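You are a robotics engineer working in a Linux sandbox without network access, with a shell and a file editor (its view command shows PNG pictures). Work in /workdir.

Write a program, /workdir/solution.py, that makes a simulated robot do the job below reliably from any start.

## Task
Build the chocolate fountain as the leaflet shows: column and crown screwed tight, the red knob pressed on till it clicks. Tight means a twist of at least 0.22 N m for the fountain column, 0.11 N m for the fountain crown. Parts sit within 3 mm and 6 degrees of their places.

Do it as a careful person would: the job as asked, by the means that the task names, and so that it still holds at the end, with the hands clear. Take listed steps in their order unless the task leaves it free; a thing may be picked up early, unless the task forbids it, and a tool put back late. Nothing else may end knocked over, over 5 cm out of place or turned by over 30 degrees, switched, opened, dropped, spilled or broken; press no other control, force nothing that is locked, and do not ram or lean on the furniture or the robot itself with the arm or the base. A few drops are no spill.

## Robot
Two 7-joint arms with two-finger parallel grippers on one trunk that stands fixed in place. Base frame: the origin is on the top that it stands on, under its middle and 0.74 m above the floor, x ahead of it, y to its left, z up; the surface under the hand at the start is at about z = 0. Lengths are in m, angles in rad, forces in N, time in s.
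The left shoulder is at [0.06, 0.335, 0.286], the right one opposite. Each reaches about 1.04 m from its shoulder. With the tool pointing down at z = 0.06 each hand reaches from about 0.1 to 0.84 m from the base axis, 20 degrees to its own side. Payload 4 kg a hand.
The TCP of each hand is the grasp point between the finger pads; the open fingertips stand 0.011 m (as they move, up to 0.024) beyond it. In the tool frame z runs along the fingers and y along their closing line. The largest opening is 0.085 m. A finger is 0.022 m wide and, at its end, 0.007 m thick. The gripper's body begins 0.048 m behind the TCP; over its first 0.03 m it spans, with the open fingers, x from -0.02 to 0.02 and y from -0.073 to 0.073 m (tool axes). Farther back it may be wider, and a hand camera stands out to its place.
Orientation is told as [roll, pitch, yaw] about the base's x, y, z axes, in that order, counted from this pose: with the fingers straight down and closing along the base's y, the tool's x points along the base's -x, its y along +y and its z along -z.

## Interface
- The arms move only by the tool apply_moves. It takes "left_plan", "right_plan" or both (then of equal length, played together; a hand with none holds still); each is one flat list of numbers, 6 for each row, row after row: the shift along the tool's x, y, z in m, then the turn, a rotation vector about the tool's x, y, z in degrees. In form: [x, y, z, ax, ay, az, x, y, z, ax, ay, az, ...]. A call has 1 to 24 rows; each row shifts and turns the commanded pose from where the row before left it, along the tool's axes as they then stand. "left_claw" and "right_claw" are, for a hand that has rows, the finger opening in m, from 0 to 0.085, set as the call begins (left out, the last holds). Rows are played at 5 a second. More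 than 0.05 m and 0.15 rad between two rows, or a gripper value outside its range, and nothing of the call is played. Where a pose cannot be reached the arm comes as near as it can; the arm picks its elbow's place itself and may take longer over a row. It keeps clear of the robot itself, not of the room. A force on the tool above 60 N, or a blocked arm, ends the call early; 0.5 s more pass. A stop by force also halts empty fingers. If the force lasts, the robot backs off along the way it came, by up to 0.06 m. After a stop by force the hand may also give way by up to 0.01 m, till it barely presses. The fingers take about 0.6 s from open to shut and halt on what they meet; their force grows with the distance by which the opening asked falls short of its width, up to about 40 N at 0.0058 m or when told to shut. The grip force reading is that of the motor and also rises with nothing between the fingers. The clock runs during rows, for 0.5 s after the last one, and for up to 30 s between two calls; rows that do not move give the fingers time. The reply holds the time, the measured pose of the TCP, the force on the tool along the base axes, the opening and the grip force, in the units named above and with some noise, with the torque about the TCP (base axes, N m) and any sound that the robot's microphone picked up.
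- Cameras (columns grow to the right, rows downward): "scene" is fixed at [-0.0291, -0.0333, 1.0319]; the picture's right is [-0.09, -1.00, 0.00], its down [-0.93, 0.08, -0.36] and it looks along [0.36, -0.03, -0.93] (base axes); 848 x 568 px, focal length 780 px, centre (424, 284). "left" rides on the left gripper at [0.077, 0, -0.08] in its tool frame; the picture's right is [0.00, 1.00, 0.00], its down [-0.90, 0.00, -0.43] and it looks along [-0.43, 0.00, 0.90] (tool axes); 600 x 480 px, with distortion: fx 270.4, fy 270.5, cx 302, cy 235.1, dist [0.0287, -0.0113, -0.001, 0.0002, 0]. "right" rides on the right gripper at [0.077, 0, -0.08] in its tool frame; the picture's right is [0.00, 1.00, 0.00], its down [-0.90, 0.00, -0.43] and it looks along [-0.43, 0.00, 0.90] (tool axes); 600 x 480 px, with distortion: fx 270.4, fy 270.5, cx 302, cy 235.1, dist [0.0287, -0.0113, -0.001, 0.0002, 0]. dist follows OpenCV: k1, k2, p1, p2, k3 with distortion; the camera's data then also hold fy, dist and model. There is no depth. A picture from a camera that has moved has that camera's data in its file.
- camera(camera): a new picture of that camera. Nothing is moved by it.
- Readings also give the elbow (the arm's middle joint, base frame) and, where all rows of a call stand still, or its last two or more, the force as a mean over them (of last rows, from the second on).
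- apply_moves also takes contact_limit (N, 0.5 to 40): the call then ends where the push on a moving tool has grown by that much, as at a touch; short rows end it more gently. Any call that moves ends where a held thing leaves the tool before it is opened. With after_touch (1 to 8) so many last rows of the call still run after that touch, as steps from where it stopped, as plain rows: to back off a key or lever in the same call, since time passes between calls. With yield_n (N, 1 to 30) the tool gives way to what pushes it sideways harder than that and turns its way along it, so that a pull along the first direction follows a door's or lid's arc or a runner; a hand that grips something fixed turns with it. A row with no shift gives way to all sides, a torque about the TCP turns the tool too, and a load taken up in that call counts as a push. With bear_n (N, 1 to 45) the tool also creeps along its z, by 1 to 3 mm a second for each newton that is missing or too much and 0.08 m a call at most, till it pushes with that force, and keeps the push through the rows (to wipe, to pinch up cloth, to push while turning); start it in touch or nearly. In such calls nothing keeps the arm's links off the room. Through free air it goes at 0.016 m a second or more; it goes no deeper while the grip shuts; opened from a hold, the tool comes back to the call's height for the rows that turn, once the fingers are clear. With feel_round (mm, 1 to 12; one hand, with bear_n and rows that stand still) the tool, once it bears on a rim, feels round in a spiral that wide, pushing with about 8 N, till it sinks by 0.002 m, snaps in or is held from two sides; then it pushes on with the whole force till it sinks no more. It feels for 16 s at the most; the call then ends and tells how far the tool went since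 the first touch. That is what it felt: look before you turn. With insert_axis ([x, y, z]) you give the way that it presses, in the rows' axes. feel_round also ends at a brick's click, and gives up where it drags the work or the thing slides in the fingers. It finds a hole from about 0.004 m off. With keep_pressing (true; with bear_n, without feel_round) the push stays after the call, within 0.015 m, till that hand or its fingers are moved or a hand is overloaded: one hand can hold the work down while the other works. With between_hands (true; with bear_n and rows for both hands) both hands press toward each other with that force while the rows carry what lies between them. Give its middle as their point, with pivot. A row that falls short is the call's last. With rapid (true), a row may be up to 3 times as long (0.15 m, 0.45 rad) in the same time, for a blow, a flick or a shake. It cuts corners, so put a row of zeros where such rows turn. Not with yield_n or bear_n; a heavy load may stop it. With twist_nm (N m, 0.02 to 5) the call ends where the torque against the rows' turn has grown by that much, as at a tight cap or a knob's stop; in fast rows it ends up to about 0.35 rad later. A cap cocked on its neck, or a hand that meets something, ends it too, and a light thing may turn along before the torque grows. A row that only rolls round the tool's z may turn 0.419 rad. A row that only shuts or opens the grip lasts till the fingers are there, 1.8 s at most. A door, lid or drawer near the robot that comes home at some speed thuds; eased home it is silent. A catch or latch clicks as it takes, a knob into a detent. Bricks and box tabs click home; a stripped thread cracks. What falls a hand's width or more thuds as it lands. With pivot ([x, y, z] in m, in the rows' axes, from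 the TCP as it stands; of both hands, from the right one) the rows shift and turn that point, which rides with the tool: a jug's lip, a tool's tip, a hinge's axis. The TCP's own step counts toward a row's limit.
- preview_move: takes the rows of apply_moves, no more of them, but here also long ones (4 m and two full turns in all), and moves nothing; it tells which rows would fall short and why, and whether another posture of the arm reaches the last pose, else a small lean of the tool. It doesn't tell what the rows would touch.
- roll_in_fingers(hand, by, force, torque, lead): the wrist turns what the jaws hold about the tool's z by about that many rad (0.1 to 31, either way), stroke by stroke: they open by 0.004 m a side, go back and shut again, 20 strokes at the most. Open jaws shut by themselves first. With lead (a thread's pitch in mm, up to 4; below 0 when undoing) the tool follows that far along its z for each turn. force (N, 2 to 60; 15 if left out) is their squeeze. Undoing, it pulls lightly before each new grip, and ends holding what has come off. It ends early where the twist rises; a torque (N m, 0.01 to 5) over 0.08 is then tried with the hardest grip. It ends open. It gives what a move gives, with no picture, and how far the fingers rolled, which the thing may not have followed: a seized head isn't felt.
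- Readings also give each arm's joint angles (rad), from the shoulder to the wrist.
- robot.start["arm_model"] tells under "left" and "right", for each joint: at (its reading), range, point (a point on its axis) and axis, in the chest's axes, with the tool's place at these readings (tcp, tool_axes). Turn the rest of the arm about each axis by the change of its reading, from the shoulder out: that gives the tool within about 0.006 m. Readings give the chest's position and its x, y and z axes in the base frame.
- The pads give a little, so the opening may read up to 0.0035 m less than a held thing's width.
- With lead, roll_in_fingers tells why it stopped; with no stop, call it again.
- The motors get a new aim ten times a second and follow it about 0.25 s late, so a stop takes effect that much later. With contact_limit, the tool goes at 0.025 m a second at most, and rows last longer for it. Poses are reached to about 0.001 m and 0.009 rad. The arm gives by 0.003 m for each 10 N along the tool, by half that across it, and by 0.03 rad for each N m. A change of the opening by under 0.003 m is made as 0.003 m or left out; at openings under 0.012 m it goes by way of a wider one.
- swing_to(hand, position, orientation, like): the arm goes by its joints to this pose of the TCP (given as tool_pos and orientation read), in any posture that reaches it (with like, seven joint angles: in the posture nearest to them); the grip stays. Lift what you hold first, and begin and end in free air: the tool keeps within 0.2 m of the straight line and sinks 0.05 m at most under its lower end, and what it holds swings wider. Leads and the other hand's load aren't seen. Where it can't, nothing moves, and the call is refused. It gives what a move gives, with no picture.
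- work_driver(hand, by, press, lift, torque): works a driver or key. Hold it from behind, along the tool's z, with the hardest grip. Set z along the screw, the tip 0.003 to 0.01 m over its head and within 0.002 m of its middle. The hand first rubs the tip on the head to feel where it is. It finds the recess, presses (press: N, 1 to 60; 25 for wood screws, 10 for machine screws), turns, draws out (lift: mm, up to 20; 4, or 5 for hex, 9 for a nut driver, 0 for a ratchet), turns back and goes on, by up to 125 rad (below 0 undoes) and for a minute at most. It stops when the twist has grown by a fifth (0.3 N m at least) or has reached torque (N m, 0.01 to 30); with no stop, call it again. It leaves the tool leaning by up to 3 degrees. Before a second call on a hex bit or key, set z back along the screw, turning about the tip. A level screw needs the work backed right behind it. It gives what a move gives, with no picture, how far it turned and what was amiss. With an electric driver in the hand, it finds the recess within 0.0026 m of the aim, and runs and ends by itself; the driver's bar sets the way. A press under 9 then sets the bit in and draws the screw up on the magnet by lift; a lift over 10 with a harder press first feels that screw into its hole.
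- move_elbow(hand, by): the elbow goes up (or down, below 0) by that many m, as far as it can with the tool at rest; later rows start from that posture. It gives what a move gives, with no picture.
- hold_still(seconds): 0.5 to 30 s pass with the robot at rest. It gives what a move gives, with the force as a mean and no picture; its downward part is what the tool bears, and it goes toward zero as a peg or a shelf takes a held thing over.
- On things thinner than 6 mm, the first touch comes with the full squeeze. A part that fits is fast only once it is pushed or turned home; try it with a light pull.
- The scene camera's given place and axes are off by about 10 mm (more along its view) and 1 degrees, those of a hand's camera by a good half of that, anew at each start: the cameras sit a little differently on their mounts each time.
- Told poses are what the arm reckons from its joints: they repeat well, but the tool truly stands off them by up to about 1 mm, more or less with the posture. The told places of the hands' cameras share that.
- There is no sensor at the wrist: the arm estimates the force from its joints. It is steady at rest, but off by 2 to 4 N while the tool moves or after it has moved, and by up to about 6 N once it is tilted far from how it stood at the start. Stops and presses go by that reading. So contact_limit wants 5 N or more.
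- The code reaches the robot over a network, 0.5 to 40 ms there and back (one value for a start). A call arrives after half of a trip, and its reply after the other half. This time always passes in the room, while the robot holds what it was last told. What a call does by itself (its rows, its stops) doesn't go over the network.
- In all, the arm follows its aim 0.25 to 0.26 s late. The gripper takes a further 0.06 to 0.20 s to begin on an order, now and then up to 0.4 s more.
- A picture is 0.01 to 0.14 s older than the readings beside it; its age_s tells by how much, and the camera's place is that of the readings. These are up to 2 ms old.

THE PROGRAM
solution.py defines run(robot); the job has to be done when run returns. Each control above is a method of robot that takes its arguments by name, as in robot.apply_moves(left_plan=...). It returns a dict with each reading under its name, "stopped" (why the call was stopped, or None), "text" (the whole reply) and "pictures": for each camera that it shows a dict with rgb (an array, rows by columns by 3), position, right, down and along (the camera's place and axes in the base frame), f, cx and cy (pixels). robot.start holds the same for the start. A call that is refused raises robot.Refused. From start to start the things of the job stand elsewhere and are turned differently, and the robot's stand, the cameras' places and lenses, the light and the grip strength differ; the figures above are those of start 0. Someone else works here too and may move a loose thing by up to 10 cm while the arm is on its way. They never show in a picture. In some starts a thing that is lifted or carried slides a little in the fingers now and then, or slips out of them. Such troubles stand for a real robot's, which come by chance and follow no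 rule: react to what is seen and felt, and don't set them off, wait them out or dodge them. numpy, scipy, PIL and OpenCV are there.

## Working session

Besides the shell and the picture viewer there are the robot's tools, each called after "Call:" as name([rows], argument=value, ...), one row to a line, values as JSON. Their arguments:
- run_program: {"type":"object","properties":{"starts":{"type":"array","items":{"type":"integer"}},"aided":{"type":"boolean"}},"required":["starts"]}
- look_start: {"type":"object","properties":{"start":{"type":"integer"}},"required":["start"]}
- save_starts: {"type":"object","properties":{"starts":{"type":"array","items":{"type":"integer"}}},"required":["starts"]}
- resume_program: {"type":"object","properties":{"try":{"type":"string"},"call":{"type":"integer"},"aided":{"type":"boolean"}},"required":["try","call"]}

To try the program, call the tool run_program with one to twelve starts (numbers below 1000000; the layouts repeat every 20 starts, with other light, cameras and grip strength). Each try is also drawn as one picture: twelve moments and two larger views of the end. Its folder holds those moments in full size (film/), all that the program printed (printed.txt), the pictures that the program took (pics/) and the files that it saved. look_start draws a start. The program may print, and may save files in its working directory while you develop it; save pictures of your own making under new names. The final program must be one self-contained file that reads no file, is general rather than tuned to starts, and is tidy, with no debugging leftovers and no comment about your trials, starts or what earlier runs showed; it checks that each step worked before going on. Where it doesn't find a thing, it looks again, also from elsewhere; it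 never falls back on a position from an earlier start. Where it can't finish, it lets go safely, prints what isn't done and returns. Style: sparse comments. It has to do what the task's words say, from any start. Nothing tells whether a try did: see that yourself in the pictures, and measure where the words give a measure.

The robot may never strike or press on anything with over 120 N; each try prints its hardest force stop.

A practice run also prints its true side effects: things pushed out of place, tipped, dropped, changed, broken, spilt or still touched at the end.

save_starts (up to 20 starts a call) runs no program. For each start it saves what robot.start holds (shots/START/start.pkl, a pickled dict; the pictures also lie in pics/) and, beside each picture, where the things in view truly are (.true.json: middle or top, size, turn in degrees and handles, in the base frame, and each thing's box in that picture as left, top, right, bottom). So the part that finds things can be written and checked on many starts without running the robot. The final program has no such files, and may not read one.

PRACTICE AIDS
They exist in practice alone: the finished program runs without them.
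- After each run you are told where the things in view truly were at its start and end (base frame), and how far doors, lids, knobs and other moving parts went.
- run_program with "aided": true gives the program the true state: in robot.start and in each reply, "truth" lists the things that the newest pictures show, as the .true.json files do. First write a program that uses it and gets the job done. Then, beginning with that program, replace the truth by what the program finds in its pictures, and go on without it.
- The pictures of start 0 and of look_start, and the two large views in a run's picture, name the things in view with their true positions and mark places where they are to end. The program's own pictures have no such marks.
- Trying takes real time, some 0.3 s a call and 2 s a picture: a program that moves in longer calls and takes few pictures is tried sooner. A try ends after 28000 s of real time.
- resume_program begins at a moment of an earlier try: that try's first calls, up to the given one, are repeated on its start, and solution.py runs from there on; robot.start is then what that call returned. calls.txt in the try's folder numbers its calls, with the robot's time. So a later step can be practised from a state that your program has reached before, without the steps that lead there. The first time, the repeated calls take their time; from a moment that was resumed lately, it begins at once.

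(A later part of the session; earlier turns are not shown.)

View /workdir/runs/018_start1/film.png

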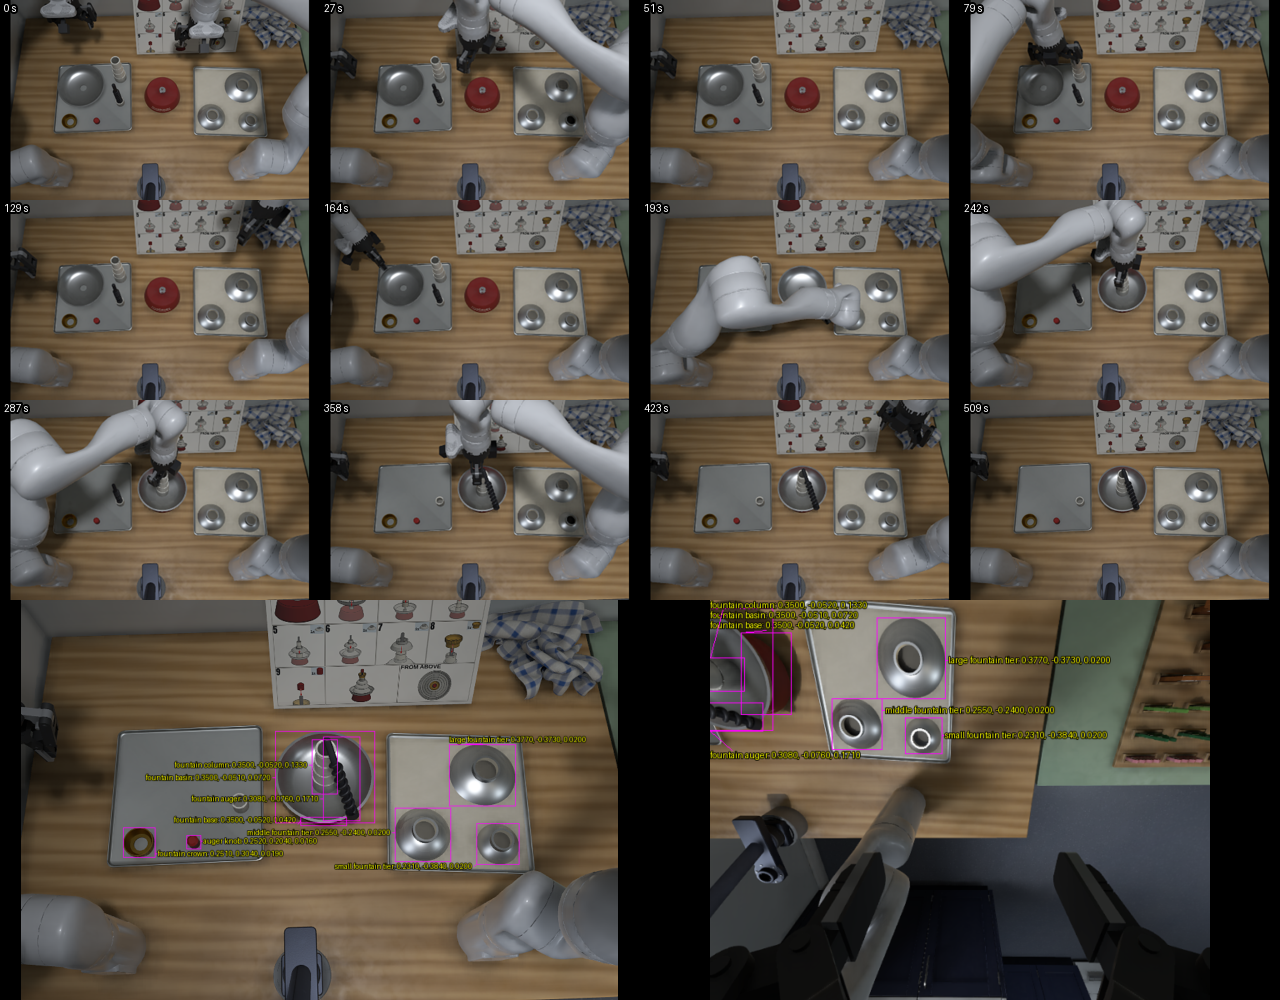

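```bash
cd /workdir; wc -l src/*.py; cat src/a_head.py src/b_shape.py src/c_vision.py
```

```text
   54 src/a_head.py
  119 src/b_shape.py
  238 src/c_vision.py
  164 src/d_arm.py
  145 src/e_cell.py
  134 src/f_sight.py
  300 src/g_job.py
 1154 total
"""Builds the chocolate fountain: finds the parts with the hand cameras, stacks, screws and presses them."""
from collections import namedtuple
from copy import copy

import cv2
import numpy as np
from scipy.optimize import least_squares
from scipy.spatial.distance import cdist
from scipy.spatial.transform import Rotation as Rot

UP = np.array([0.0, 0.0, 1.0])
DOWN = np.diag([-1.0, 1.0, -1.0])
CAMERA_AT = np.array([0.077, 0.0, -0.08])
TRAY = 0.004
FINEST_TURN = 0.009


def unit(v):
    return v / (np.linalg.norm(v, axis=-1, keepdims=True) + 1e-12)


def wrap(angle):
    return (angle + np.pi) % (2 * np.pi) - np.pi


def orient(yaw=0.0, pitch=0.0, roll=0.0):
    return Rot.from_euler('xyz', [roll, pitch, yaw], degrees=True).as_matrix() @ DOWN


def spin(degrees):
    return Rot.from_euler('z', degrees, degrees=True).as_matrix()


def tilted(axis):
    """The shortest turn that takes the vertical into this axis."""
    x, y, z = axis
    k = 1 / (1 + z)
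    return np.array([[1 - k * x * x, -k * x * y, x], [-k * x * y, 1 - k * y * y, y], [-x, -y, z]])


def flat(v):
    return v * [1, 1, 0]


def circle(r, z, n):
    a = np.linspace(0, 2 * np.pi, n, endpoint=False)
    return np.c_[r * np.cos(a), r * np.sin(a), np.full(n, z)]


def finger_reach(opening):
    """How far the fingertips stand beyond the TCP."""
    return 0.05715 * np.sqrt(1 - (opening / 0.1143 - 0.099) ** 2) - 0.0327


class Shape:
    """A body of revolution: half sections, circular edges and straight flanks as (radius, height) in mm.

    Its pose is (foot, axis).
    """
    CELL = 0.0005

    def __init__(self, sections, rings, flanks=(), colour='pale'):
        self.sections = [np.array(s) / 1000 for s in sections]
        self.rings = np.reshape(rings, (-1, 2)) / 1000
        self.flanks = np.reshape(flanks, (-1, 2, 2)) / 1000
        self.colour = colour
        self.radius, self.height = np.vstack(self.sections).max(0)
        solid = np.zeros((int(self.height / self.CELL) + 4, int(self.radius / self.CELL) + 4), np.uint8)
        for section in self.sections:
            cv2.fillPoly(solid, [np.rint(section / self.CELL + [0, 1]).astype(np.int32)], 1)
        self.solid = cv2.erode(solid, np.ones((3, 3), np.uint8)) > 0
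        cells = np.argwhere(self.solid) * self.CELL
        z, r = cells[np.random.default_rng(0).choice(len(cells), 40)].T
        self.inside = circle(1, 0, 40) * r[:, None] + UP * z[:, None]

    @classmethod
    def stack(cls, levels):
        raised = [(shape, UP[1:] * z) for shape, z in levels]
        return cls([(s + up) * 1000 for shape, up in raised for s in shape.sections],
                   np.vstack([shape.rings + up for shape, up in raised]) * 1000,
                   np.vstack([shape.flanks + up for shape, up in raised]) * 1000, 'pale')

    def hides(self, pose, points, eye):
        R = tilted(pose[1])
        points, eye = (points - pose[0]) @ R, (eye - pose[0]) @ R
        way = unit(eye - points)
        nearest = ((UP * self.height / 2 - points) * way).sum(1)
        span = np.hypot(self.radius, self.height / 2)
        near = np.linalg.norm(points + way * nearest[:, None] - UP * self.height / 2, axis=1) < span
        steps = np.maximum(nearest[near, None] + np.arange(-span, span, 0.0015), 0.001).astype(np.float32)
        x, y, z = (p[:, None] + w[:, None] * steps for p, w in zip(np.float32(points[near].T), np.float32(way[near].T)))
        rows, columns = self.solid.shape
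        r = np.minimum(np.sqrt(x * x + y * y) / self.CELL + 0.5, columns - 1).astype(int)
        near[near] = self.solid[(z / self.CELL + 1.5).clip(0, rows - 1).astype(int), r].any(1)
        return near

    def outline(self, pose, eye, spacing):
        """Points and tangents, in the shape's own axes, of the lines that it may show to an eye."""
        eye = (eye - pose[0]) @ tilted(pose[1])
        points = [circle(r, z, int(np.clip(2 * np.pi * r / spacing, 12, 100))) for r, z in self.rings]
        tangents = [unit(np.cross(UP, ring)) for ring in points]
        for (r0, z0), (r1, z1) in self.flanks:
            cos = (r0 + (r1 - r0) / (z1 - z0) * (eye[2] - z0)) / (np.hypot(eye[0], eye[1]) + 1e-9)
            if abs(cos) > 0.9:
                continue
            for a in np.arctan2(eye[1], eye[0]) + np.array([1, -1]) * np.arccos(cos):
                low, high = (np.array([r * np.cos(a), r * np.sin(a), z]) for r, z in ((r0, z0), (r1, z1)))
                n = int(np.clip(np.linalg.norm(np.cross(high - low, unit(eye - low))) / spacing, 2, 30))
                points.append(low + np.linspace(0.1, 0.9, n)[:, None] * (high - low))
                tangents.append(np.tile(unit(high - low), (n, 1)))
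        return np.vstack(points), np.vstack(tangents)


def tier(skirt, outer, inner):
    waist = (skirt + outer) / 2 + 2
    return Shape([[(skirt, 0), (waist, 12), (outer, 20), (outer, 32), (inner, 32), (inner, 20), (waist - 3, 10),
                   (skirt - 3, 0)]],
                 [(outer, 32), (inner, 32), (skirt, 0), (outer, 20), (inner, 20)], [((outer, 20), (outer, 32))])


SHAPES = {
    'base': Shape([[(0, 0), (60, 0), (60, 7), (72, 7), (62.5, 51), (58.5, 55), (12.5, 55), (12.5, 70), (10, 73),
                    (3, 73), (3, 83), (0, 83)]],
                  [(72.3, 6.5), (58.3, 54.5), (12.6, 70)], [((71.5, 9), (63, 50))], 'red'),
    'basin': Shape([[(13, 0), (62, 0), (82, 12), (92, 34), (86.8, 34), (77, 14), (60, 3), (13, 3)]],
                   [(92.1, 34), (86.8, 34), (13.2, 3)]),
    'column': Shape([[(13, 0), (24.5, 0), (24.5, 39), (22, 40), (22, 74.5), (19.5, 75.5), (19.5, 110), (17, 111),
                      (17, 149), (13, 149)]],
                    [(17, 149), (13.1, 149), (19.5, 110), (22, 74.5), (24.5, 39), (24.5, 0)],
                    [((24.5, 0), (24.5, 39)), ((22, 41), (22, 74)), ((19.5, 76), (19.5, 110)),
                     ((17, 112), (17, 146))]),
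    'auger': Shape([[(0, 0), (11.3, 0), (11.3, 13), (9, 13), (9, 130), (6, 130), (6, 177), (4.5, 180), (0, 180)]],
                   [(4.6, 180), (11.3, 0)], [((5.7, 135), (5.7, 176)), ((10.4, 0), (10.4, 130))], 'dark'),
    'large tier': tier(66.8, 26.5, 22.4),
    'middle tier': tier(53.8, 24.1, 19.8),
    'small tier': tier(40.8, 21.6, 17.4),
    'crown': Shape([[(18, 0), (22, 0), (22, 12), (27.8, 20), (27.8, 29), (25.6, 29), (25.6, 21), (19, 13),
                     (12.8, 13), (12.8, 10), (18, 10)]],
                   [(27.8, 29), (25.6, 29), (22, 0), (12.8, 13), (27.8, 20)],
                   [((27.8, 20), (27.8, 29)), ((22, 0), (22, 12))], 'gold'),
    'knob': Shape([[(0, 0), (10.8, 0), (10.8, 19.4), (7.2, 23), (0, 23)]],
                  [(10.8, 19.4), (7.2, 23), (10.6, 0)], [((10.8, 0), (10.8, 19))], 'red'),
}
HOLDER = Shape([[(0, 0), (14.3, 0), (14.3, 27), (0, 27)]], [])

# Width and opening of the grip, height of the fingertips on the part, leans of the hand, the height at which the part
# comes to rest on the fountain, the heights on the way down at which it is lined up by sight, and its sideways play.
Part = namedtuple('Part', 'width opening tips leans rest sights play')
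LEANS = (0, -20, -35, 20)
PARTS = {
    'basin': Part(0.005, 0.026, 0.016, (21.3, -21.3), 0.055, (0.092,), 0.003),
    'column': Part(0.034, 0.06, 0.122, LEANS, 0.064, (0.092,), 0.003),
    'auger': Part(0.012, 0.04, 0.147, LEANS[:3], 0.073, (), 0.0025),
    'large tier': Part(0.053, 0.085, 0.0215, (65,), 0.080, (0.192, 0.118), 0.0015),
    'middle tier': Part(0.048, 0.08, 0.0215, (65,), 0.115, (0.192, 0.153), 0.0015),
    'small tier': Part(0.043, 0.075, 0.0215, (65,), 0.150, (0.192,), 0.0015),
    'crown': Part(0.0556, 0.085, 0.014, LEANS, 0.204, (0.215,), 0.0015),
    'knob': Part(0.0216, 0.05, 0.008, LEANS, 0.2445, (0.260,), 0.0015),
}
TORQUES = {'column': 0.29, 'crown': 0.18}
THREAD_PITCH, THREAD_LENGTH = 0.003, 0.006


def grasp(name, lean):
    """The tool's pose in the part's own axes, and how far it backs off to clear the part's top."""
    part, angle = PARTS[name], np.radians(lean)
    if name == 'basin':
        R = orient(roll=lean)
        tip = np.array([0.0, -0.0893 * np.sign(lean), SHAPES[name].height]) + 0.018 * R[:, 2]
    else:
        R = orient(pitch=lean)
        tip = UP * (part.tips + 0.011 * (np.cos(angle) + abs(np.sin(angle)))) + 0.011 * R[:, 2]
    return tip - finger_reach(part.width) * R[:, 2], R, (SHAPES[name].height + 0.016 - part.tips) / np.cos(angle)
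class View:
    """A hand camera's picture. The mount is the camera's shift and turn from where it is told to be."""

    def __init__(self, picture, tool, opening, mount):
        self.focus = np.array([picture['f'], picture.get('fy', picture['f'])])
        self.middle = np.array([picture['cx'], picture['cy']])
        lens = np.diag([*self.focus, 1.0])
        lens[:2, 2] = self.middle
        rgb = np.float32(picture['rgb'])
        self.size = np.array(rgb.shape[1::-1])
        maps = cv2.initUndistortRectifyMap(lens, np.array(picture.get('dist', np.zeros(5)), float), None, lens,
                                           rgb.shape[1::-1], cv2.CV_32FC1)
        self.image = cv2.GaussianBlur(cv2.remap(rgb, *maps, cv2.INTER_CUBIC, borderMode=cv2.BORDER_REPLICATE),
                                      (0, 0), 0.7).clip(0, 255)
        self.frame = cv2.erode(cv2.remap(np.ones(rgb.shape[:2], np.uint8), *maps, cv2.INTER_NEAREST),
                               np.ones((9, 9), np.uint8), borderValue=0)
        axes = np.column_stack([picture['right'], picture['down'], picture['along']])
        self.told = np.array(picture['position'], float), Rot.from_matrix(axes).as_matrix()
        self.tool, self.opening = tool, opening
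        self.grain = None
        self.find_edges()
        self.find_colours()
        self.remount(mount)

    def find_edges(self):
        gx, gy = (cv2.Sobel(self.image, cv2.CV_32F, *d, scale=1 / 8) for d in ((1, 0), (0, 1)))
        doubled = (gx * gx - gy * gy).mean(2) + 2j * (gx * gy).mean(2)
        slope, angle = np.sqrt(np.abs(doubled)), np.angle(doubled) / 2
        self.grain = self.grain or max(0.8, float(np.median(slope)))
        y, x = np.indices(slope.shape, np.float32)
        sides = [cv2.remap(slope, x + s * np.cos(angle), y + s * np.sin(angle), cv2.INTER_LINEAR) for s in (1, -1)]
        ridge = (slope >= np.maximum(*sides)) * self.trust(slope)
        thin = np.dstack([ridge * np.cos(2 * angle), ridge * np.sin(2 * angle)]).astype(np.float32)
        self.fields = []
        for blur in (2.2, 1.0):
            field = cv2.GaussianBlur(thin, (0, 0), blur) * np.float32(2.5 * blur)
            self.fields.append(field / np.maximum(1, np.linalg.norm(field, axis=2, keepdims=True)))

    def find_colours(self):
        r, g, b = np.moveaxis(self.image, 2, 0)
        total = r + g + b + 10
        red = ((r - 2 * g + b) / total - 0.06) / 0.12
        self.colours = {'red': red.clip(0, 1),
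                        'gold': np.minimum((0.2 - b / total) / 0.06, 1 - red).clip(0, 1),
                        'pale': np.minimum((b / total - 0.22) / 0.05, 1 - red).clip(0, 1),
                        'dark': ((100 - self.image.max(2)) / 40).clip(0, 1)}

    def silhouette(self, points):
        """This view without the shading of the dark thing that covers these points."""
        seen = points[self.shows(points)]
        if len(seen) < 5:
            return self
        view = copy(self)
        view.image = np.maximum(self.image, np.float32(np.percentile(self.read(self.image, self.project(seen)), 75)))
        view.find_edges()
        return view

    def trust(self, slope):
        return slope ** 2 / (slope ** 2 + (3 * self.grain) ** 2)

    def placed(self, mount):
        return self.told[0] + self.told[1] @ mount[:3], self.told[1] @ Rot.from_rotvec(mount[3:]).as_matrix()

    def remount(self, mount):
        self.eye, self.axes = self.placed(mount)
        w, tip = self.opening / 2, finger_reach(self.opening)
        gripper = [[(0.022, y, -0.046) for y in (-0.04, 0.04)] + [(0.04, y, -0.075) for y in (-0.04, 0.04)]]
        for s in (1, -1):
            gripper.append([(0.012, s * (w + y), tip + z)
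                            for y, z in ((-0.001, 0.001), (0.009, 0.001), (0.018, -0.04), (-0.001, -0.04))])
            gripper.append([(0.021, s * y, z) for y, z in ((w + 0.003, tip - 0.034), (w + 0.025, tip - 0.032),
                                                           (0.08, -0.06), (0.006, -0.07))])
        self.free = self.frame.copy()
        for block in gripper:
            corners = np.vstack([block, np.array(block) * [-1, 1, 1]]) @ self.tool[1].T + self.tool[0]
            cv2.fillConvexPoly(self.free, cv2.convexHull(np.rint(self.project(corners)).astype(np.int32)), 0)

    def project(self, points, mount=None):
        eye, axes = (self.eye, self.axes) if mount is None else self.placed(mount)
        q = (points - eye) @ axes
        return q[..., :2] / np.maximum(q[..., 2:], 0.01) * self.focus + self.middle

    def read(self, plane, pixels, how=cv2.INTER_LINEAR):
        flat = np.float32(pixels).reshape(len(pixels), -1, 2)
        return cv2.remap(plane, flat, None, how).reshape(*pixels.shape[:-1], *plane.shape[2:])

    def shows(self, points):
        return self.read(self.free, self.project(points), cv2.INTER_NEAREST) > 0

    def lines(self, shape, pose, others=(), step=2.5):
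        """The visible outline: points in the shape's axes and their normals in the picture."""
        distance = np.linalg.norm(self.eye - pose[0] - pose[1] * shape.height / 2)
        points, tangents = shape.outline(pose, self.eye, step * distance / self.focus[0])
        R = tilted(pose[1])
        world = pose[0] + points @ R.T
        seen = self.shows(world)
        for other, at in [(shape, pose), *others]:
            seen[seen] = ~other.hides(at, world[seen], self.eye)
        along = unit(self.project(world[seen] + 1e-4 * tangents[seen] @ R.T) - self.project(world[seen]))
        return points[seen], along[:, ::-1] * [-1, 1]

    def match(self, points, normals, level):
        """For each placing of an outline, the summed agreement of the picture's edges with it."""
        x, y = normals.T
        return (self.read(self.fields[level], self.project(points)) * np.c_[x * x - y * y, 2 * x * y]).sum((1, 2))

    def tint(self, shape, points):
        seen = self.shows(points)
        return (self.read(self.colours[shape.colour], self.project(points)) * seen).sum(-1) / (seen.sum(-1) + 1)

    def edges(self, points, normals, reach):
        """The edge nearest to each point along its normal, and how far it can be trusted."""
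        pixels, steps = self.project(points), np.arange(-reach - 1, reach + 1.01, 0.5)
        beside = np.array([-1.0, 0.0, 1.0])[:, None] * (normals[:, None, ::-1] * [1, -1])
        grid = (pixels[:, None] + beside)[:, None] + (steps[:, None] * normals[:, None])[:, :, None]
        colours = self.read(self.image, grid, cv2.INTER_CUBIC).mean(2)
        slope = np.linalg.norm(colours[:, 2:] - colours[:, :-2], axis=2) / np.sqrt(3)
        before, at, after = slope[:, :-2], slope[:, 1:-1], slope[:, 2:]
        merit = ((at >= before) & (at > after)) * self.trust(at) / (1 + (steps[2:-2] / reach) ** 2)
        best = np.arange(len(pixels)), merit.argmax(1)
        a, b, c = before[best], at[best], after[best]
        shift = steps[2:-2][best[1]] + 0.5 * np.clip((a - c) / (2 * (a - 2 * b + c) - 1e-9), -0.5, 0.5)
        return pixels + normals * shift[:, None], self.trust(b) * (merit[best] > 0)


def carried(pose, points):
    return pose[0] + points @ tilted(pose[1]).T


def fit(views, shape, pose, spread, others=(), pivot=0.0):
    """The best pose near the given one, and the share of the visible outline that the pictures bear out.

    Spread is the doubt sideways, in height and in tilt; tilts are about the height pivot.
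    """
    scale = np.array(spread)[[0, 0, 1, 2, 2]]
    frame = tilted(pose[1])
    rng = np.random.default_rng(0)
    if shape.colour == 'dark':
        views = [view.silhouette(carried(pose, shape.inside)) for view in views]

    def moved(x):
        axis = unit(frame @ np.r_[x[3:] * scale[3:], 1.0])
        return pose[0] + x[:3] * scale[:3] + pivot * (pose[1] - axis), axis

    def outlines(at, step):
        found = [(view, *view.lines(shape, at, others, step)) for view in views]
        return [line for line in found if len(line[1]) >= 8]

    def agreement(xs, level):
        total = 0
        for view, points, normals in rough:
            x, y, z = (points - UP * pivot).T
            ways = np.stack([np.tile(e, (len(x), 1)) for e in np.eye(3)]
                            + [np.c_[z, 0 * z, -x] @ frame.T, np.c_[0 * z, z, -y] @ frame.T])
            total = total + view.match(carried(pose, points) + np.tensordot(xs * scale, ways, 1), normals, level)
        return total / sum(len(line[1]) for line in rough) - 0.004 * (xs ** 2).sum(1)

    def polish(x):
        lines = outlines(moved(x), 2.5)
        if not lines:
            return moved(x), 0.0
        for reach in (2.5, 1.5):
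            marks = [view.edges(carried(moved(x), points), normals, reach) for view, points, normals in lines]
            weight = np.concatenate([w for _, w in marks])

            def misfit(x):
                return np.concatenate([((view.project(carried(moved(x), points)) - found) * normals).sum(1)
                                       for (view, points, normals), (found, _) in zip(lines, marks)])
            x = least_squares(lambda x: np.r_[misfit(x) * weight, x], x, loss='soft_l1', f_scale=0.3, max_nfev=15).x
        return moved(x), float(np.mean(weight * np.exp(-(misfit(x) / 0.8) ** 2)))

    rough = outlines(pose, 5.0)
    if not rough:
        return pose, 0.0
    xs = rng.normal(size=(3000, 5)) * rng.uniform(0.3, 1.6, (3000, 1))
    for level, keep, step in ((0, 60, 0.3), (0, 60, 0.15), (1, 30, 0.07)):
        xs = xs[np.argsort(-agreement(xs, level))[:keep]]
        xs = np.vstack([xs, np.repeat(xs, 25, 0) + rng.normal(size=(25 * keep, 5)) * step])
    return max(map(polish, (np.zeros(5), xs[agreement(xs, 1).argmax()])), key=lambda found: found[1])


def scan(views, shape, middle, half, z, taken=()):
    """The likeliest places, within a rectangle, for a shape standing upright at height z."""
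    tile = 0.06
    steps = np.arange(-tile / 2, tile / 2, 0.003)
    offsets = np.stack(np.meshgrid(steps, steps, 0.0), -1).reshape(-1, 3)
    counts = np.ceil(np.array(half) / tile - 0.5).astype(int)
    found = []
    for cell in np.ndindex(*(2 * counts + 1)):
        foot = np.r_[middle[:2] + (cell - counts) * tile, z]
        near = sorted((view for view in views if view.shows(foot + shape.inside).mean() > 0.6),
                      key=lambda view: np.linalg.norm(view.eye - foot))[:3]
        tints = [view.tint(shape, foot + offsets[:, None] + shape.inside) for view in near]
        if not near or np.mean(tints, 0).max() < 0.4:
            continue
        lines = [(view, *view.lines(shape, (foot, UP), step=4.0)) for view in near]
        edges = sum(view.match(foot + offsets[:, None] + points, normals, 0) / (len(points) + 10)
                    for view, points, normals in lines if len(points))
        score = np.mean(tints, 0) * edges / (len(near) + 0.3)
        for other, at in taken:
            score[np.linalg.norm((foot + offsets - at[0])[:, :2], axis=1) < 0.8 * max(other.radius, shape.radius)] = 0
        found.append((score.max(), foot + offsets[score.argmax()]))
    return [foot for _, foot in sorted(found, key=lambda entry: -entry[0])[:4]]


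def detect(views, shape, middle, half, z, taken=(), doubt=0.001):
    best = None, 0.0
    for foot in scan(views, shape, middle, half, z, taken):
        near = [view for view in views if view.shows(foot + shape.inside).mean() > 0.6]
        if near:
            pose, score = fit(near, shape, (foot, UP), (0.002 + doubt, doubt, 0.002), taken)
            score *= min(1, 1.3 * np.mean([view.tint(shape, carried(pose, shape.inside)) for view in near]))
            best = max(best, (pose, score), key=lambda found: found[1])
    return best


def solve_mount(sightings, mount):
    """The mount that makes several views of upright parts agree. A sighting is (view, name, pose, other parts)."""
    names = sorted({name for _, name, _, _ in sightings})
    marks = []
    for view, name, pose, others in sightings:
        points, normals = view.lines(SHAPES[name], pose, others)
        marks.append((view, name, points, normals, *view.edges(carried(pose, points), normals, 1.5)))

    def misfit(x):
        feet = dict(zip(names, x[6:].reshape(-1, 3)))
        edges = [((view.project(feet[name] + points, x[:6]) - found) * normals).sum(1) * weight
                 for view, name, points, normals, found, weight in marks]
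        return np.concatenate(edges + [x[:3] / 0.01, x[3:6] / 0.01, (x[8::3] - levels) / 0.00002])

    levels = np.array([0.0 if name == 'base' else TRAY for name in names])
    feet = [np.median([pose[0] for _, other, pose, _ in sightings if other == name], 0) for name in names]
    x = np.r_[mount, np.c_[np.array(feet)[:, :2], levels].ravel()]
    for scale in (3.0, 0.4):
        x = least_squares(misfit, x, loss='soft_l1', f_scale=scale, x_scale=0.001, max_nfev=40).x
    return x[:6], float(np.percentile(np.abs(misfit(x)), 80))
```

```bash
cd /workdir; cat src/d_arm.py src/e_cell.py
```

```text
class Trouble(Exception):
    pass


def ball_joint(M, sign):
    """The angles about z, y and z that make up these turns."""
    return np.c_[np.arctan2(sign * M[:, 1, 2], sign * M[:, 0, 2]), sign * np.arccos(M[:, 2, 2].clip(-1, 1)),
                 np.arctan2(sign * M[:, 2, 1], -sign * M[:, 2, 0])]


class Chain:
    """The joints of one arm."""

    def __init__(self, start, side):
        model = start['arm_model'][side]
        chest, axes = np.array(start['chest position']), np.array(start['chest axes'])
        self.at, self.limits = np.array(model['at']), np.array(model['range'])
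        self.points, self.axes = model['point'] @ axes + chest, unit(model['axis'] @ axes)
        self.tool = model['tcp'] @ axes + chest, Rot.from_matrix((model['tool_axes'] @ axes).T).as_matrix()
        joints, tcp, R = self.forward(np.vstack([np.zeros(7), np.eye(7)]))
        self.stretched = R[0]
        self.signs = np.sign(Rot.from_matrix(R[1:] @ R[0].T).as_rotvec().sum(1))
        self.shoulder = np.r_[joints[0, 0, :2], joints[0, 1, 2]]
        self.upper, self.fore, self.hand = np.diff([*joints[0, 1::2, 2], tcp[0, 2]])

    def forward(self, q):
        R, shift, joints = np.tile(np.eye(3), (len(q), 1, 1)), 0, []
        for point, axis, angle in zip(self.points, self.axes, (q - self.at).T):
            joints.append(R @ point + shift)
            R = R @ Rot.from_rotvec(angle[:, None] * axis).as_matrix()
            shift = joints[-1] - R @ point
        return np.stack(joints, 1), R @ self.tool[0] + shift, R @ self.tool[1]

    def postures(self, points, R, swivel=0.0):
        """Joint angles with the elbow swung out by this angle from its highest place."""
        reach = points - self.hand * R[:, 2] - self.shoulder
        x, y, z = reach.T
        cos = (x * x + y * y + z * z - self.upper ** 2 - self.fore ** 2) / (2 * self.upper * self.fore)
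        bend = np.arccos(cos.clip(-1, 1))
        lean = np.arctan2(np.hypot(x, y), z) - np.angle(self.upper + self.fore * np.exp(1j * bend))
        upper = Rot.from_rotvec(swivel * unit(reach)) * Rot.from_euler('ZY', np.c_[np.arctan2(y, x), lean])
        wrist = (upper * Rot.from_euler('Y', bend[:, None])).inv().as_matrix() @ R @ self.stretched.T
        return np.c_[ball_joint(upper.as_matrix(), np.sign(lean)), bend, ball_joint(wrist, 1)] * self.signs

    def ease(self, q):
        """How far a run of postures keeps from joint limits, singular postures and jumps."""
        limits = np.minimum(q - self.limits[:, 0], self.limits[:, 1] - q) * [1, 1, 1, 2.5, 1, 1, 1]
        return min(limits.min(), q[:, 3].min() - 0.3, np.abs(q[:, 5]).min() - 0.2, 1 - np.abs(np.diff(q, axis=0)).max())

    def body(self, q, opening, load=()):
        """Balls that cover the arm, the hand and the points of its load, for each posture."""
        joints, tcp, R = self.forward(q)
        w, tip = opening / 2, finger_reach(opening)
        hand = np.array([(0, 0, z, 0.047) for z in (-0.31, -0.25, -0.2, -0.15, -0.11)] + [(0.05, 0, -0.13, 0.035)]
                        + [ball for s in (1, -1) for ball in (
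                            (0.072, s * 0.03, -0.105, 0.03), (0, s * (0.032 + w / 2), -0.06, 0.022),
                            (0, s * (w + 0.012), tip - 0.04, 0.018), (0, s * (w + 0.003), tip - 0.01, 0.013))]
                        + [(*point, 0.003) for point in load])
        links = np.concatenate([np.linspace(joints[:, i], joints[:, i + 2], 5, axis=1)[:, 1:] for i in (1, 3)], 1)
        return (np.concatenate([links, tcp[:, None] + hand[:, :3] @ R.transpose(0, 2, 1)], 1),
                np.r_[np.full(8, 0.052), hand[:, 3]])


class Arm:
    """One arm's moves and readings. What it holds is (name, foot, axis) in the tool's axes."""

    def __init__(self, robot, side, readings):
        self.robot, self.side, self.readings = robot, side, readings
        self.chain = Chain(robot.start, side)
        self.mount = np.zeros(6)
        self.held = None
        self.parked = False
        self.clicked = False

    def read(self, what):
        return np.array(self.readings[f'{self.side}_{what}'], float)

    @property
    def pose(self):
        return self.read('tool_pos'), Rot.from_euler('xyz', self.read('orientation')).as_matrix() @ DOWN

    @property
    def joints(self):
        return self.read('joint angles')

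    @property
    def opening(self):
        return float(self.read('grip_width').clip(0, 0.085))

    @property
    def held_pose(self):
        p, R = self.pose
        return p + R @ self.held[1], R @ self.held[2]

    @property
    def load(self):
        if not self.held:
            return np.zeros((0, 3))
        shape = SHAPES[self.held[0]]
        return carried(self.held[1:], np.vstack([circle(shape.radius, z, 10) for z in (0, shape.height)]))

    def hold(self, name, pose):
        p, R = self.pose
        self.held = name, (pose[0] - p) @ R, pose[1] @ R

    def call(self, control, **arguments):
        try:
            reply = getattr(self.robot, control)(**arguments)
        except self.robot.Refused as refusal:
            raise Trouble(f'a move was refused: {refusal}') from None
        self.readings.update(reply)
        self.clicked |= any('heard' in line and ('snap' in line or 'click' in line) for line in reply['text'].split('\n'))
        if self.held and ('left the tool' in (reply['stopped'] or '') or self.opening < PARTS[self.held[0]].width / 2):
            name, self.held = self.held[0], None
            raise Trouble(f'the {name} slipped from the fingers')
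        return reply

    def play(self, rows, claw=None, **options):
        if claw is not None:
            options[f'{self.side}_claw'] = claw
        return self.call('apply_moves', **{f'{self.side}_plan': np.ravel(rows).tolist()}, **options)

    def line(self, p, R=None, step=0.035, **options):
        here, axes = self.pose
        turn = np.zeros(3) if R is None else Rot.from_matrix(axes.T @ R).as_rotvec()
        turn *= np.linalg.norm(turn) > FINEST_TURN
        n = int(np.clip(np.ceil(max(np.linalg.norm(p - here) / step, np.linalg.norm(turn) / 0.12)), 1, 24))
        shifts = Rot.from_rotvec(-np.arange(n)[:, None] / n * turn).apply((p - here) @ axes / n)
        return self.play(np.c_[shifts, np.tile(np.degrees(turn) / n, (n, 1))], **options)['stopped']

    def go(self, p, R=None, **options):
        stopped = self.line(p, R, **options)
        if stopped or np.linalg.norm(self.pose[0] - p) > 0.02:
            raise Trouble(f'the {self.side} hand did not get through: {stopped or "out of reach"}')

    def settle(self, target, R, point=np.zeros(3), slack=0.0008):
        """Brings a point that rides with the tool to the target."""
        for _ in range(4):
            here, axes = self.pose
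            shift = target - here - axes @ point
            if Rot.from_matrix(axes.T @ R).magnitude() > FINEST_TURN:
                self.go(target - R @ point, R)
            elif np.linalg.norm(shift * [1, 1, 0.5]) > slack:
                self.go(here + shift)
            else:
                break

    def grip(self, opening):
        self.play(np.zeros((4, 6)), opening)

    def swing(self, goal):
        start = self.joints
        pieces = int(np.ceil((np.abs(goal - start) / [1, 1, 1, 1, 1, 1, 2.6]).max() + 1e-6))
        stages = np.linspace(start, goal, pieces + 1)[1:]
        for q, p, R in zip(stages, *self.chain.forward(stages)[1:]):
            reply = self.call('swing_to', hand=self.side, position=p.tolist(), like=q.tolist(),
                              orientation=Rot.from_matrix(R @ DOWN).as_euler('xyz').tolist())
            if reply['stopped']:
                raise Trouble(f'the {self.side} arm did not get through: {reply["stopped"]}')

    def look(self):
        self.call('hold_still', seconds=0.5)
        picture = self.robot.camera(camera=self.side)['pictures'][self.side]
        return View(picture, self.pose, self.opening, self.mount)
# A way is a run of straight moves at one orientation. It begins above everything that stands on the table.
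Way = namedtuple('Way', 'R points bias')
Plan = namedtuple('Plan', 'cost R points posture')


class Cell:
    """Where things stand, and how the arms get about among them. The base's place stands for all built on it."""

    def __init__(self, robot):
        readings = dict(robot.start)
        self.arms = [Arm(robot, side, readings) for side in ('right', 'left')]
        self.places = {}
        self.built = {'base': 0.0}
        self.fixtures = [(np.zeros(3), 0.08, 0.4)]
        self.far, self.left = 0.44, 0.41
        self.rests = {}
        for arm, y in zip(self.arms, (-0.48, 0.31)):
            self.rests[arm] = arm.chain.postures(np.array([[0.25, y, 0.45]]), orient(180))[0]

    def shape(self, name):
        if name == 'base' and len(self.built) > 1:
            return Shape.stack([(SHAPES[part], z) for part, z in self.built.items()])
        return SHAPES[name]

    def level(self, name):
        return self.places['base'][0] + UP * self.built[name], UP

    def standing(self, *spare):
        things = [(SHAPES[name], pose) for name, pose in self.places.items() if name not in (*spare, 'base')]
        if 'base' not in spare and 'base' in self.places:
            things += [(SHAPES[name], self.level(name)) for name in self.built if name not in spare]
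        return things

    def others(self, name):
        """Everything that may hide the named thing."""
        things = self.standing(name)
        things += [(SHAPES[arm.held[0]], arm.held_pose) for arm in self.arms if arm.held and arm.held[0] != name]
        if name == 'auger' and name in self.places:
            things.append((HOLDER, self.places[name]))
        return things

    @property
    def ceiling(self):
        return 0.02 + max([0.19] + [foot[2] + shape.height for shape, (foot, _) in self.standing()])

    def partner(self, arm):
        return self.arms[arm is self.arms[0]]

    def obstacles(self, arm, spare=(), parked=True):
        other = self.partner(arm)
        balls, radii = other.chain.body((self.rests[other] if parked else other.joints)[None], 0.085)
        return self.fixtures + [(foot, shape.radius, foot[2] + shape.height)
                                for shape, (foot, _) in self.standing(*spare)], balls[0], radii

    def room(self, balls, radii, obstacles):
        """The least clearance of each posture. Hands keep over the parts' own area, the less so the higher they are."""
        posts, other_balls, other_radii = obstacles
        x, y, z = np.moveaxis(balls, 2, 0)
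        room = np.minimum(self.far + np.minimum(0.025 + 0.7 * z, 0.21) - x, self.left - y)
        for foot, radius, top in posts:
            room = np.minimum(room, np.hypot((np.hypot(x - foot[0], y - foot[1]) - radius).clip(0), (z - top).clip(0)))
        apart = cdist(balls.reshape(-1, 3), other_balls) - other_radii - 0.02
        return (np.minimum(room, apart.min(1).reshape(room.shape)) - radii).min(1)

    def plan(self, arm, ways, opening, *spare):
        """The easiest and clearest of these ways for an arm, or None."""
        obstacles = self.obstacles(arm, spare)
        plans = []
        for R, points, bias in ways:
            dense = np.vstack([np.linspace(a, b, 2 + int(np.linalg.norm(b - a) / 0.04))
                               for a, b in zip(points, points[1:] + points[-1:])])
            for swivel in (0.0, -0.3, 0.3, -0.6, 0.6):
                q = arm.chain.postures(dense, R, swivel)
                ease = arm.chain.ease(q)
                room = self.room(*arm.chain.body(q, opening), obstacles).min() if ease > 0.08 else 0
                if room > 0.003:
                    detour = 0.15 * np.abs(q[0] - arm.joints)[4:] @ [1, 1, 0.3] + abs(swivel)
                    plans.append(Plan(bias + 0.15 / ease + 0.05 / room + detour, R, points, q[0]))
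        return min(plans, key=lambda plan: plan.cost, default=None)

    def route(self, arm, goal):
        """A posture to pass through, so that the swing to the goal keeps clear and above everything."""
        start, obstacles = arm.joints, self.obstacles(arm, parked=False)
        scatter = np.random.default_rng(0).normal(size=(300, 7)) * [0.4, 0.3, 0.3, 0.4, 0.4, 0.5, 0.8]
        vias = ((start + goal) / 2 + scatter * np.linspace(0, 1.5, 300)[:, None])
        for vias in (vias[:1], vias.clip(arm.chain.limits[:, 0] + 0.1, arm.chain.limits[:, 1] - 0.1)):
            paths = np.concatenate([np.linspace(start, vias, 12, axis=1), np.linspace(vias, goal, 12, axis=1)], 1)
            balls, radii = arm.chain.body(paths.reshape(-1, 7), arm.opening, arm.load)
            room = np.minimum(self.room(balls, radii, obstacles), (balls[..., 2] - radii).min(1) + 0.03 - self.ceiling)
            room = room.reshape(len(vias), -1)
            if room.min() >= min(0.02, room[0, 0], room[0, -1]) - 0.002:
                return None
        length = np.linalg.norm(vias - start, axis=1) + np.linalg.norm(goal - vias, axis=1)
        best = np.argmin(length + 100 * (0.025 - room).clip(0).sum(1))
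        if room[best].min() < min(0.005, room[0, 0], room[0, -1]) - 0.01:
            raise Trouble(f'the {arm.side} arm has no clear way')
        return vias[best]

    def headroom(self, arm, R):
        """The TCP's height at which the hand and its load pass over everything."""
        return self.ceiling - (np.vstack([arm.load, UP * 0.025]) @ R[2]).min().clip(max=-0.025)

    def rise(self, arm):
        p, R = arm.pose
        if p[2] < self.headroom(arm, R) - 0.01:
            arm.go(flat(p) + UP * self.headroom(arm, R), R)

    def swing(self, arm, goal):
        self.rise(arm)
        if np.abs(goal - arm.joints).max() > 0.02:
            via = self.route(arm, goal)
            if via is not None:
                arm.swing(via)
            arm.swing(goal)

    def park(self, arm):
        if not arm.parked:
            self.swing(arm, self.rests[arm])
            arm.parked = True

    def travel(self, arm, plan):
        if plan is None:
            raise Trouble(f'the {arm.side} arm cannot get there')
        self.park(self.partner(arm))
        arm.parked = False
        self.swing(arm, plan.posture)

    def overlook(self, arm, spot, yaw, height=0.0):
        """A picture from above, with the spot in the clear part of it."""
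        ways = []
        for turn, lean in np.ndindex(5, 3):
            R = orient(yaw + 15 * (turn - 2), 15 * (1 - lean))
            z = max(height, self.headroom(arm, R))
            ways.append(Way(R, [aimed(spot, R, R @ [-0.25, 0, 1], z)], 0.3 * abs(turn - 2) + abs(lean - 1)))
        plan = self.plan(arm, ways, arm.opening)
        if plan:
            self.travel(arm, plan)
            return arm.look()
        return None


def aimed(spot, R, ray, z):
    """The TCP's place at height z from which the camera sees a spot along a ray."""
    eye = R @ CAMERA_AT
    return spot - ray * (spot[2] - z - eye[2]) / ray[2] - eye
```

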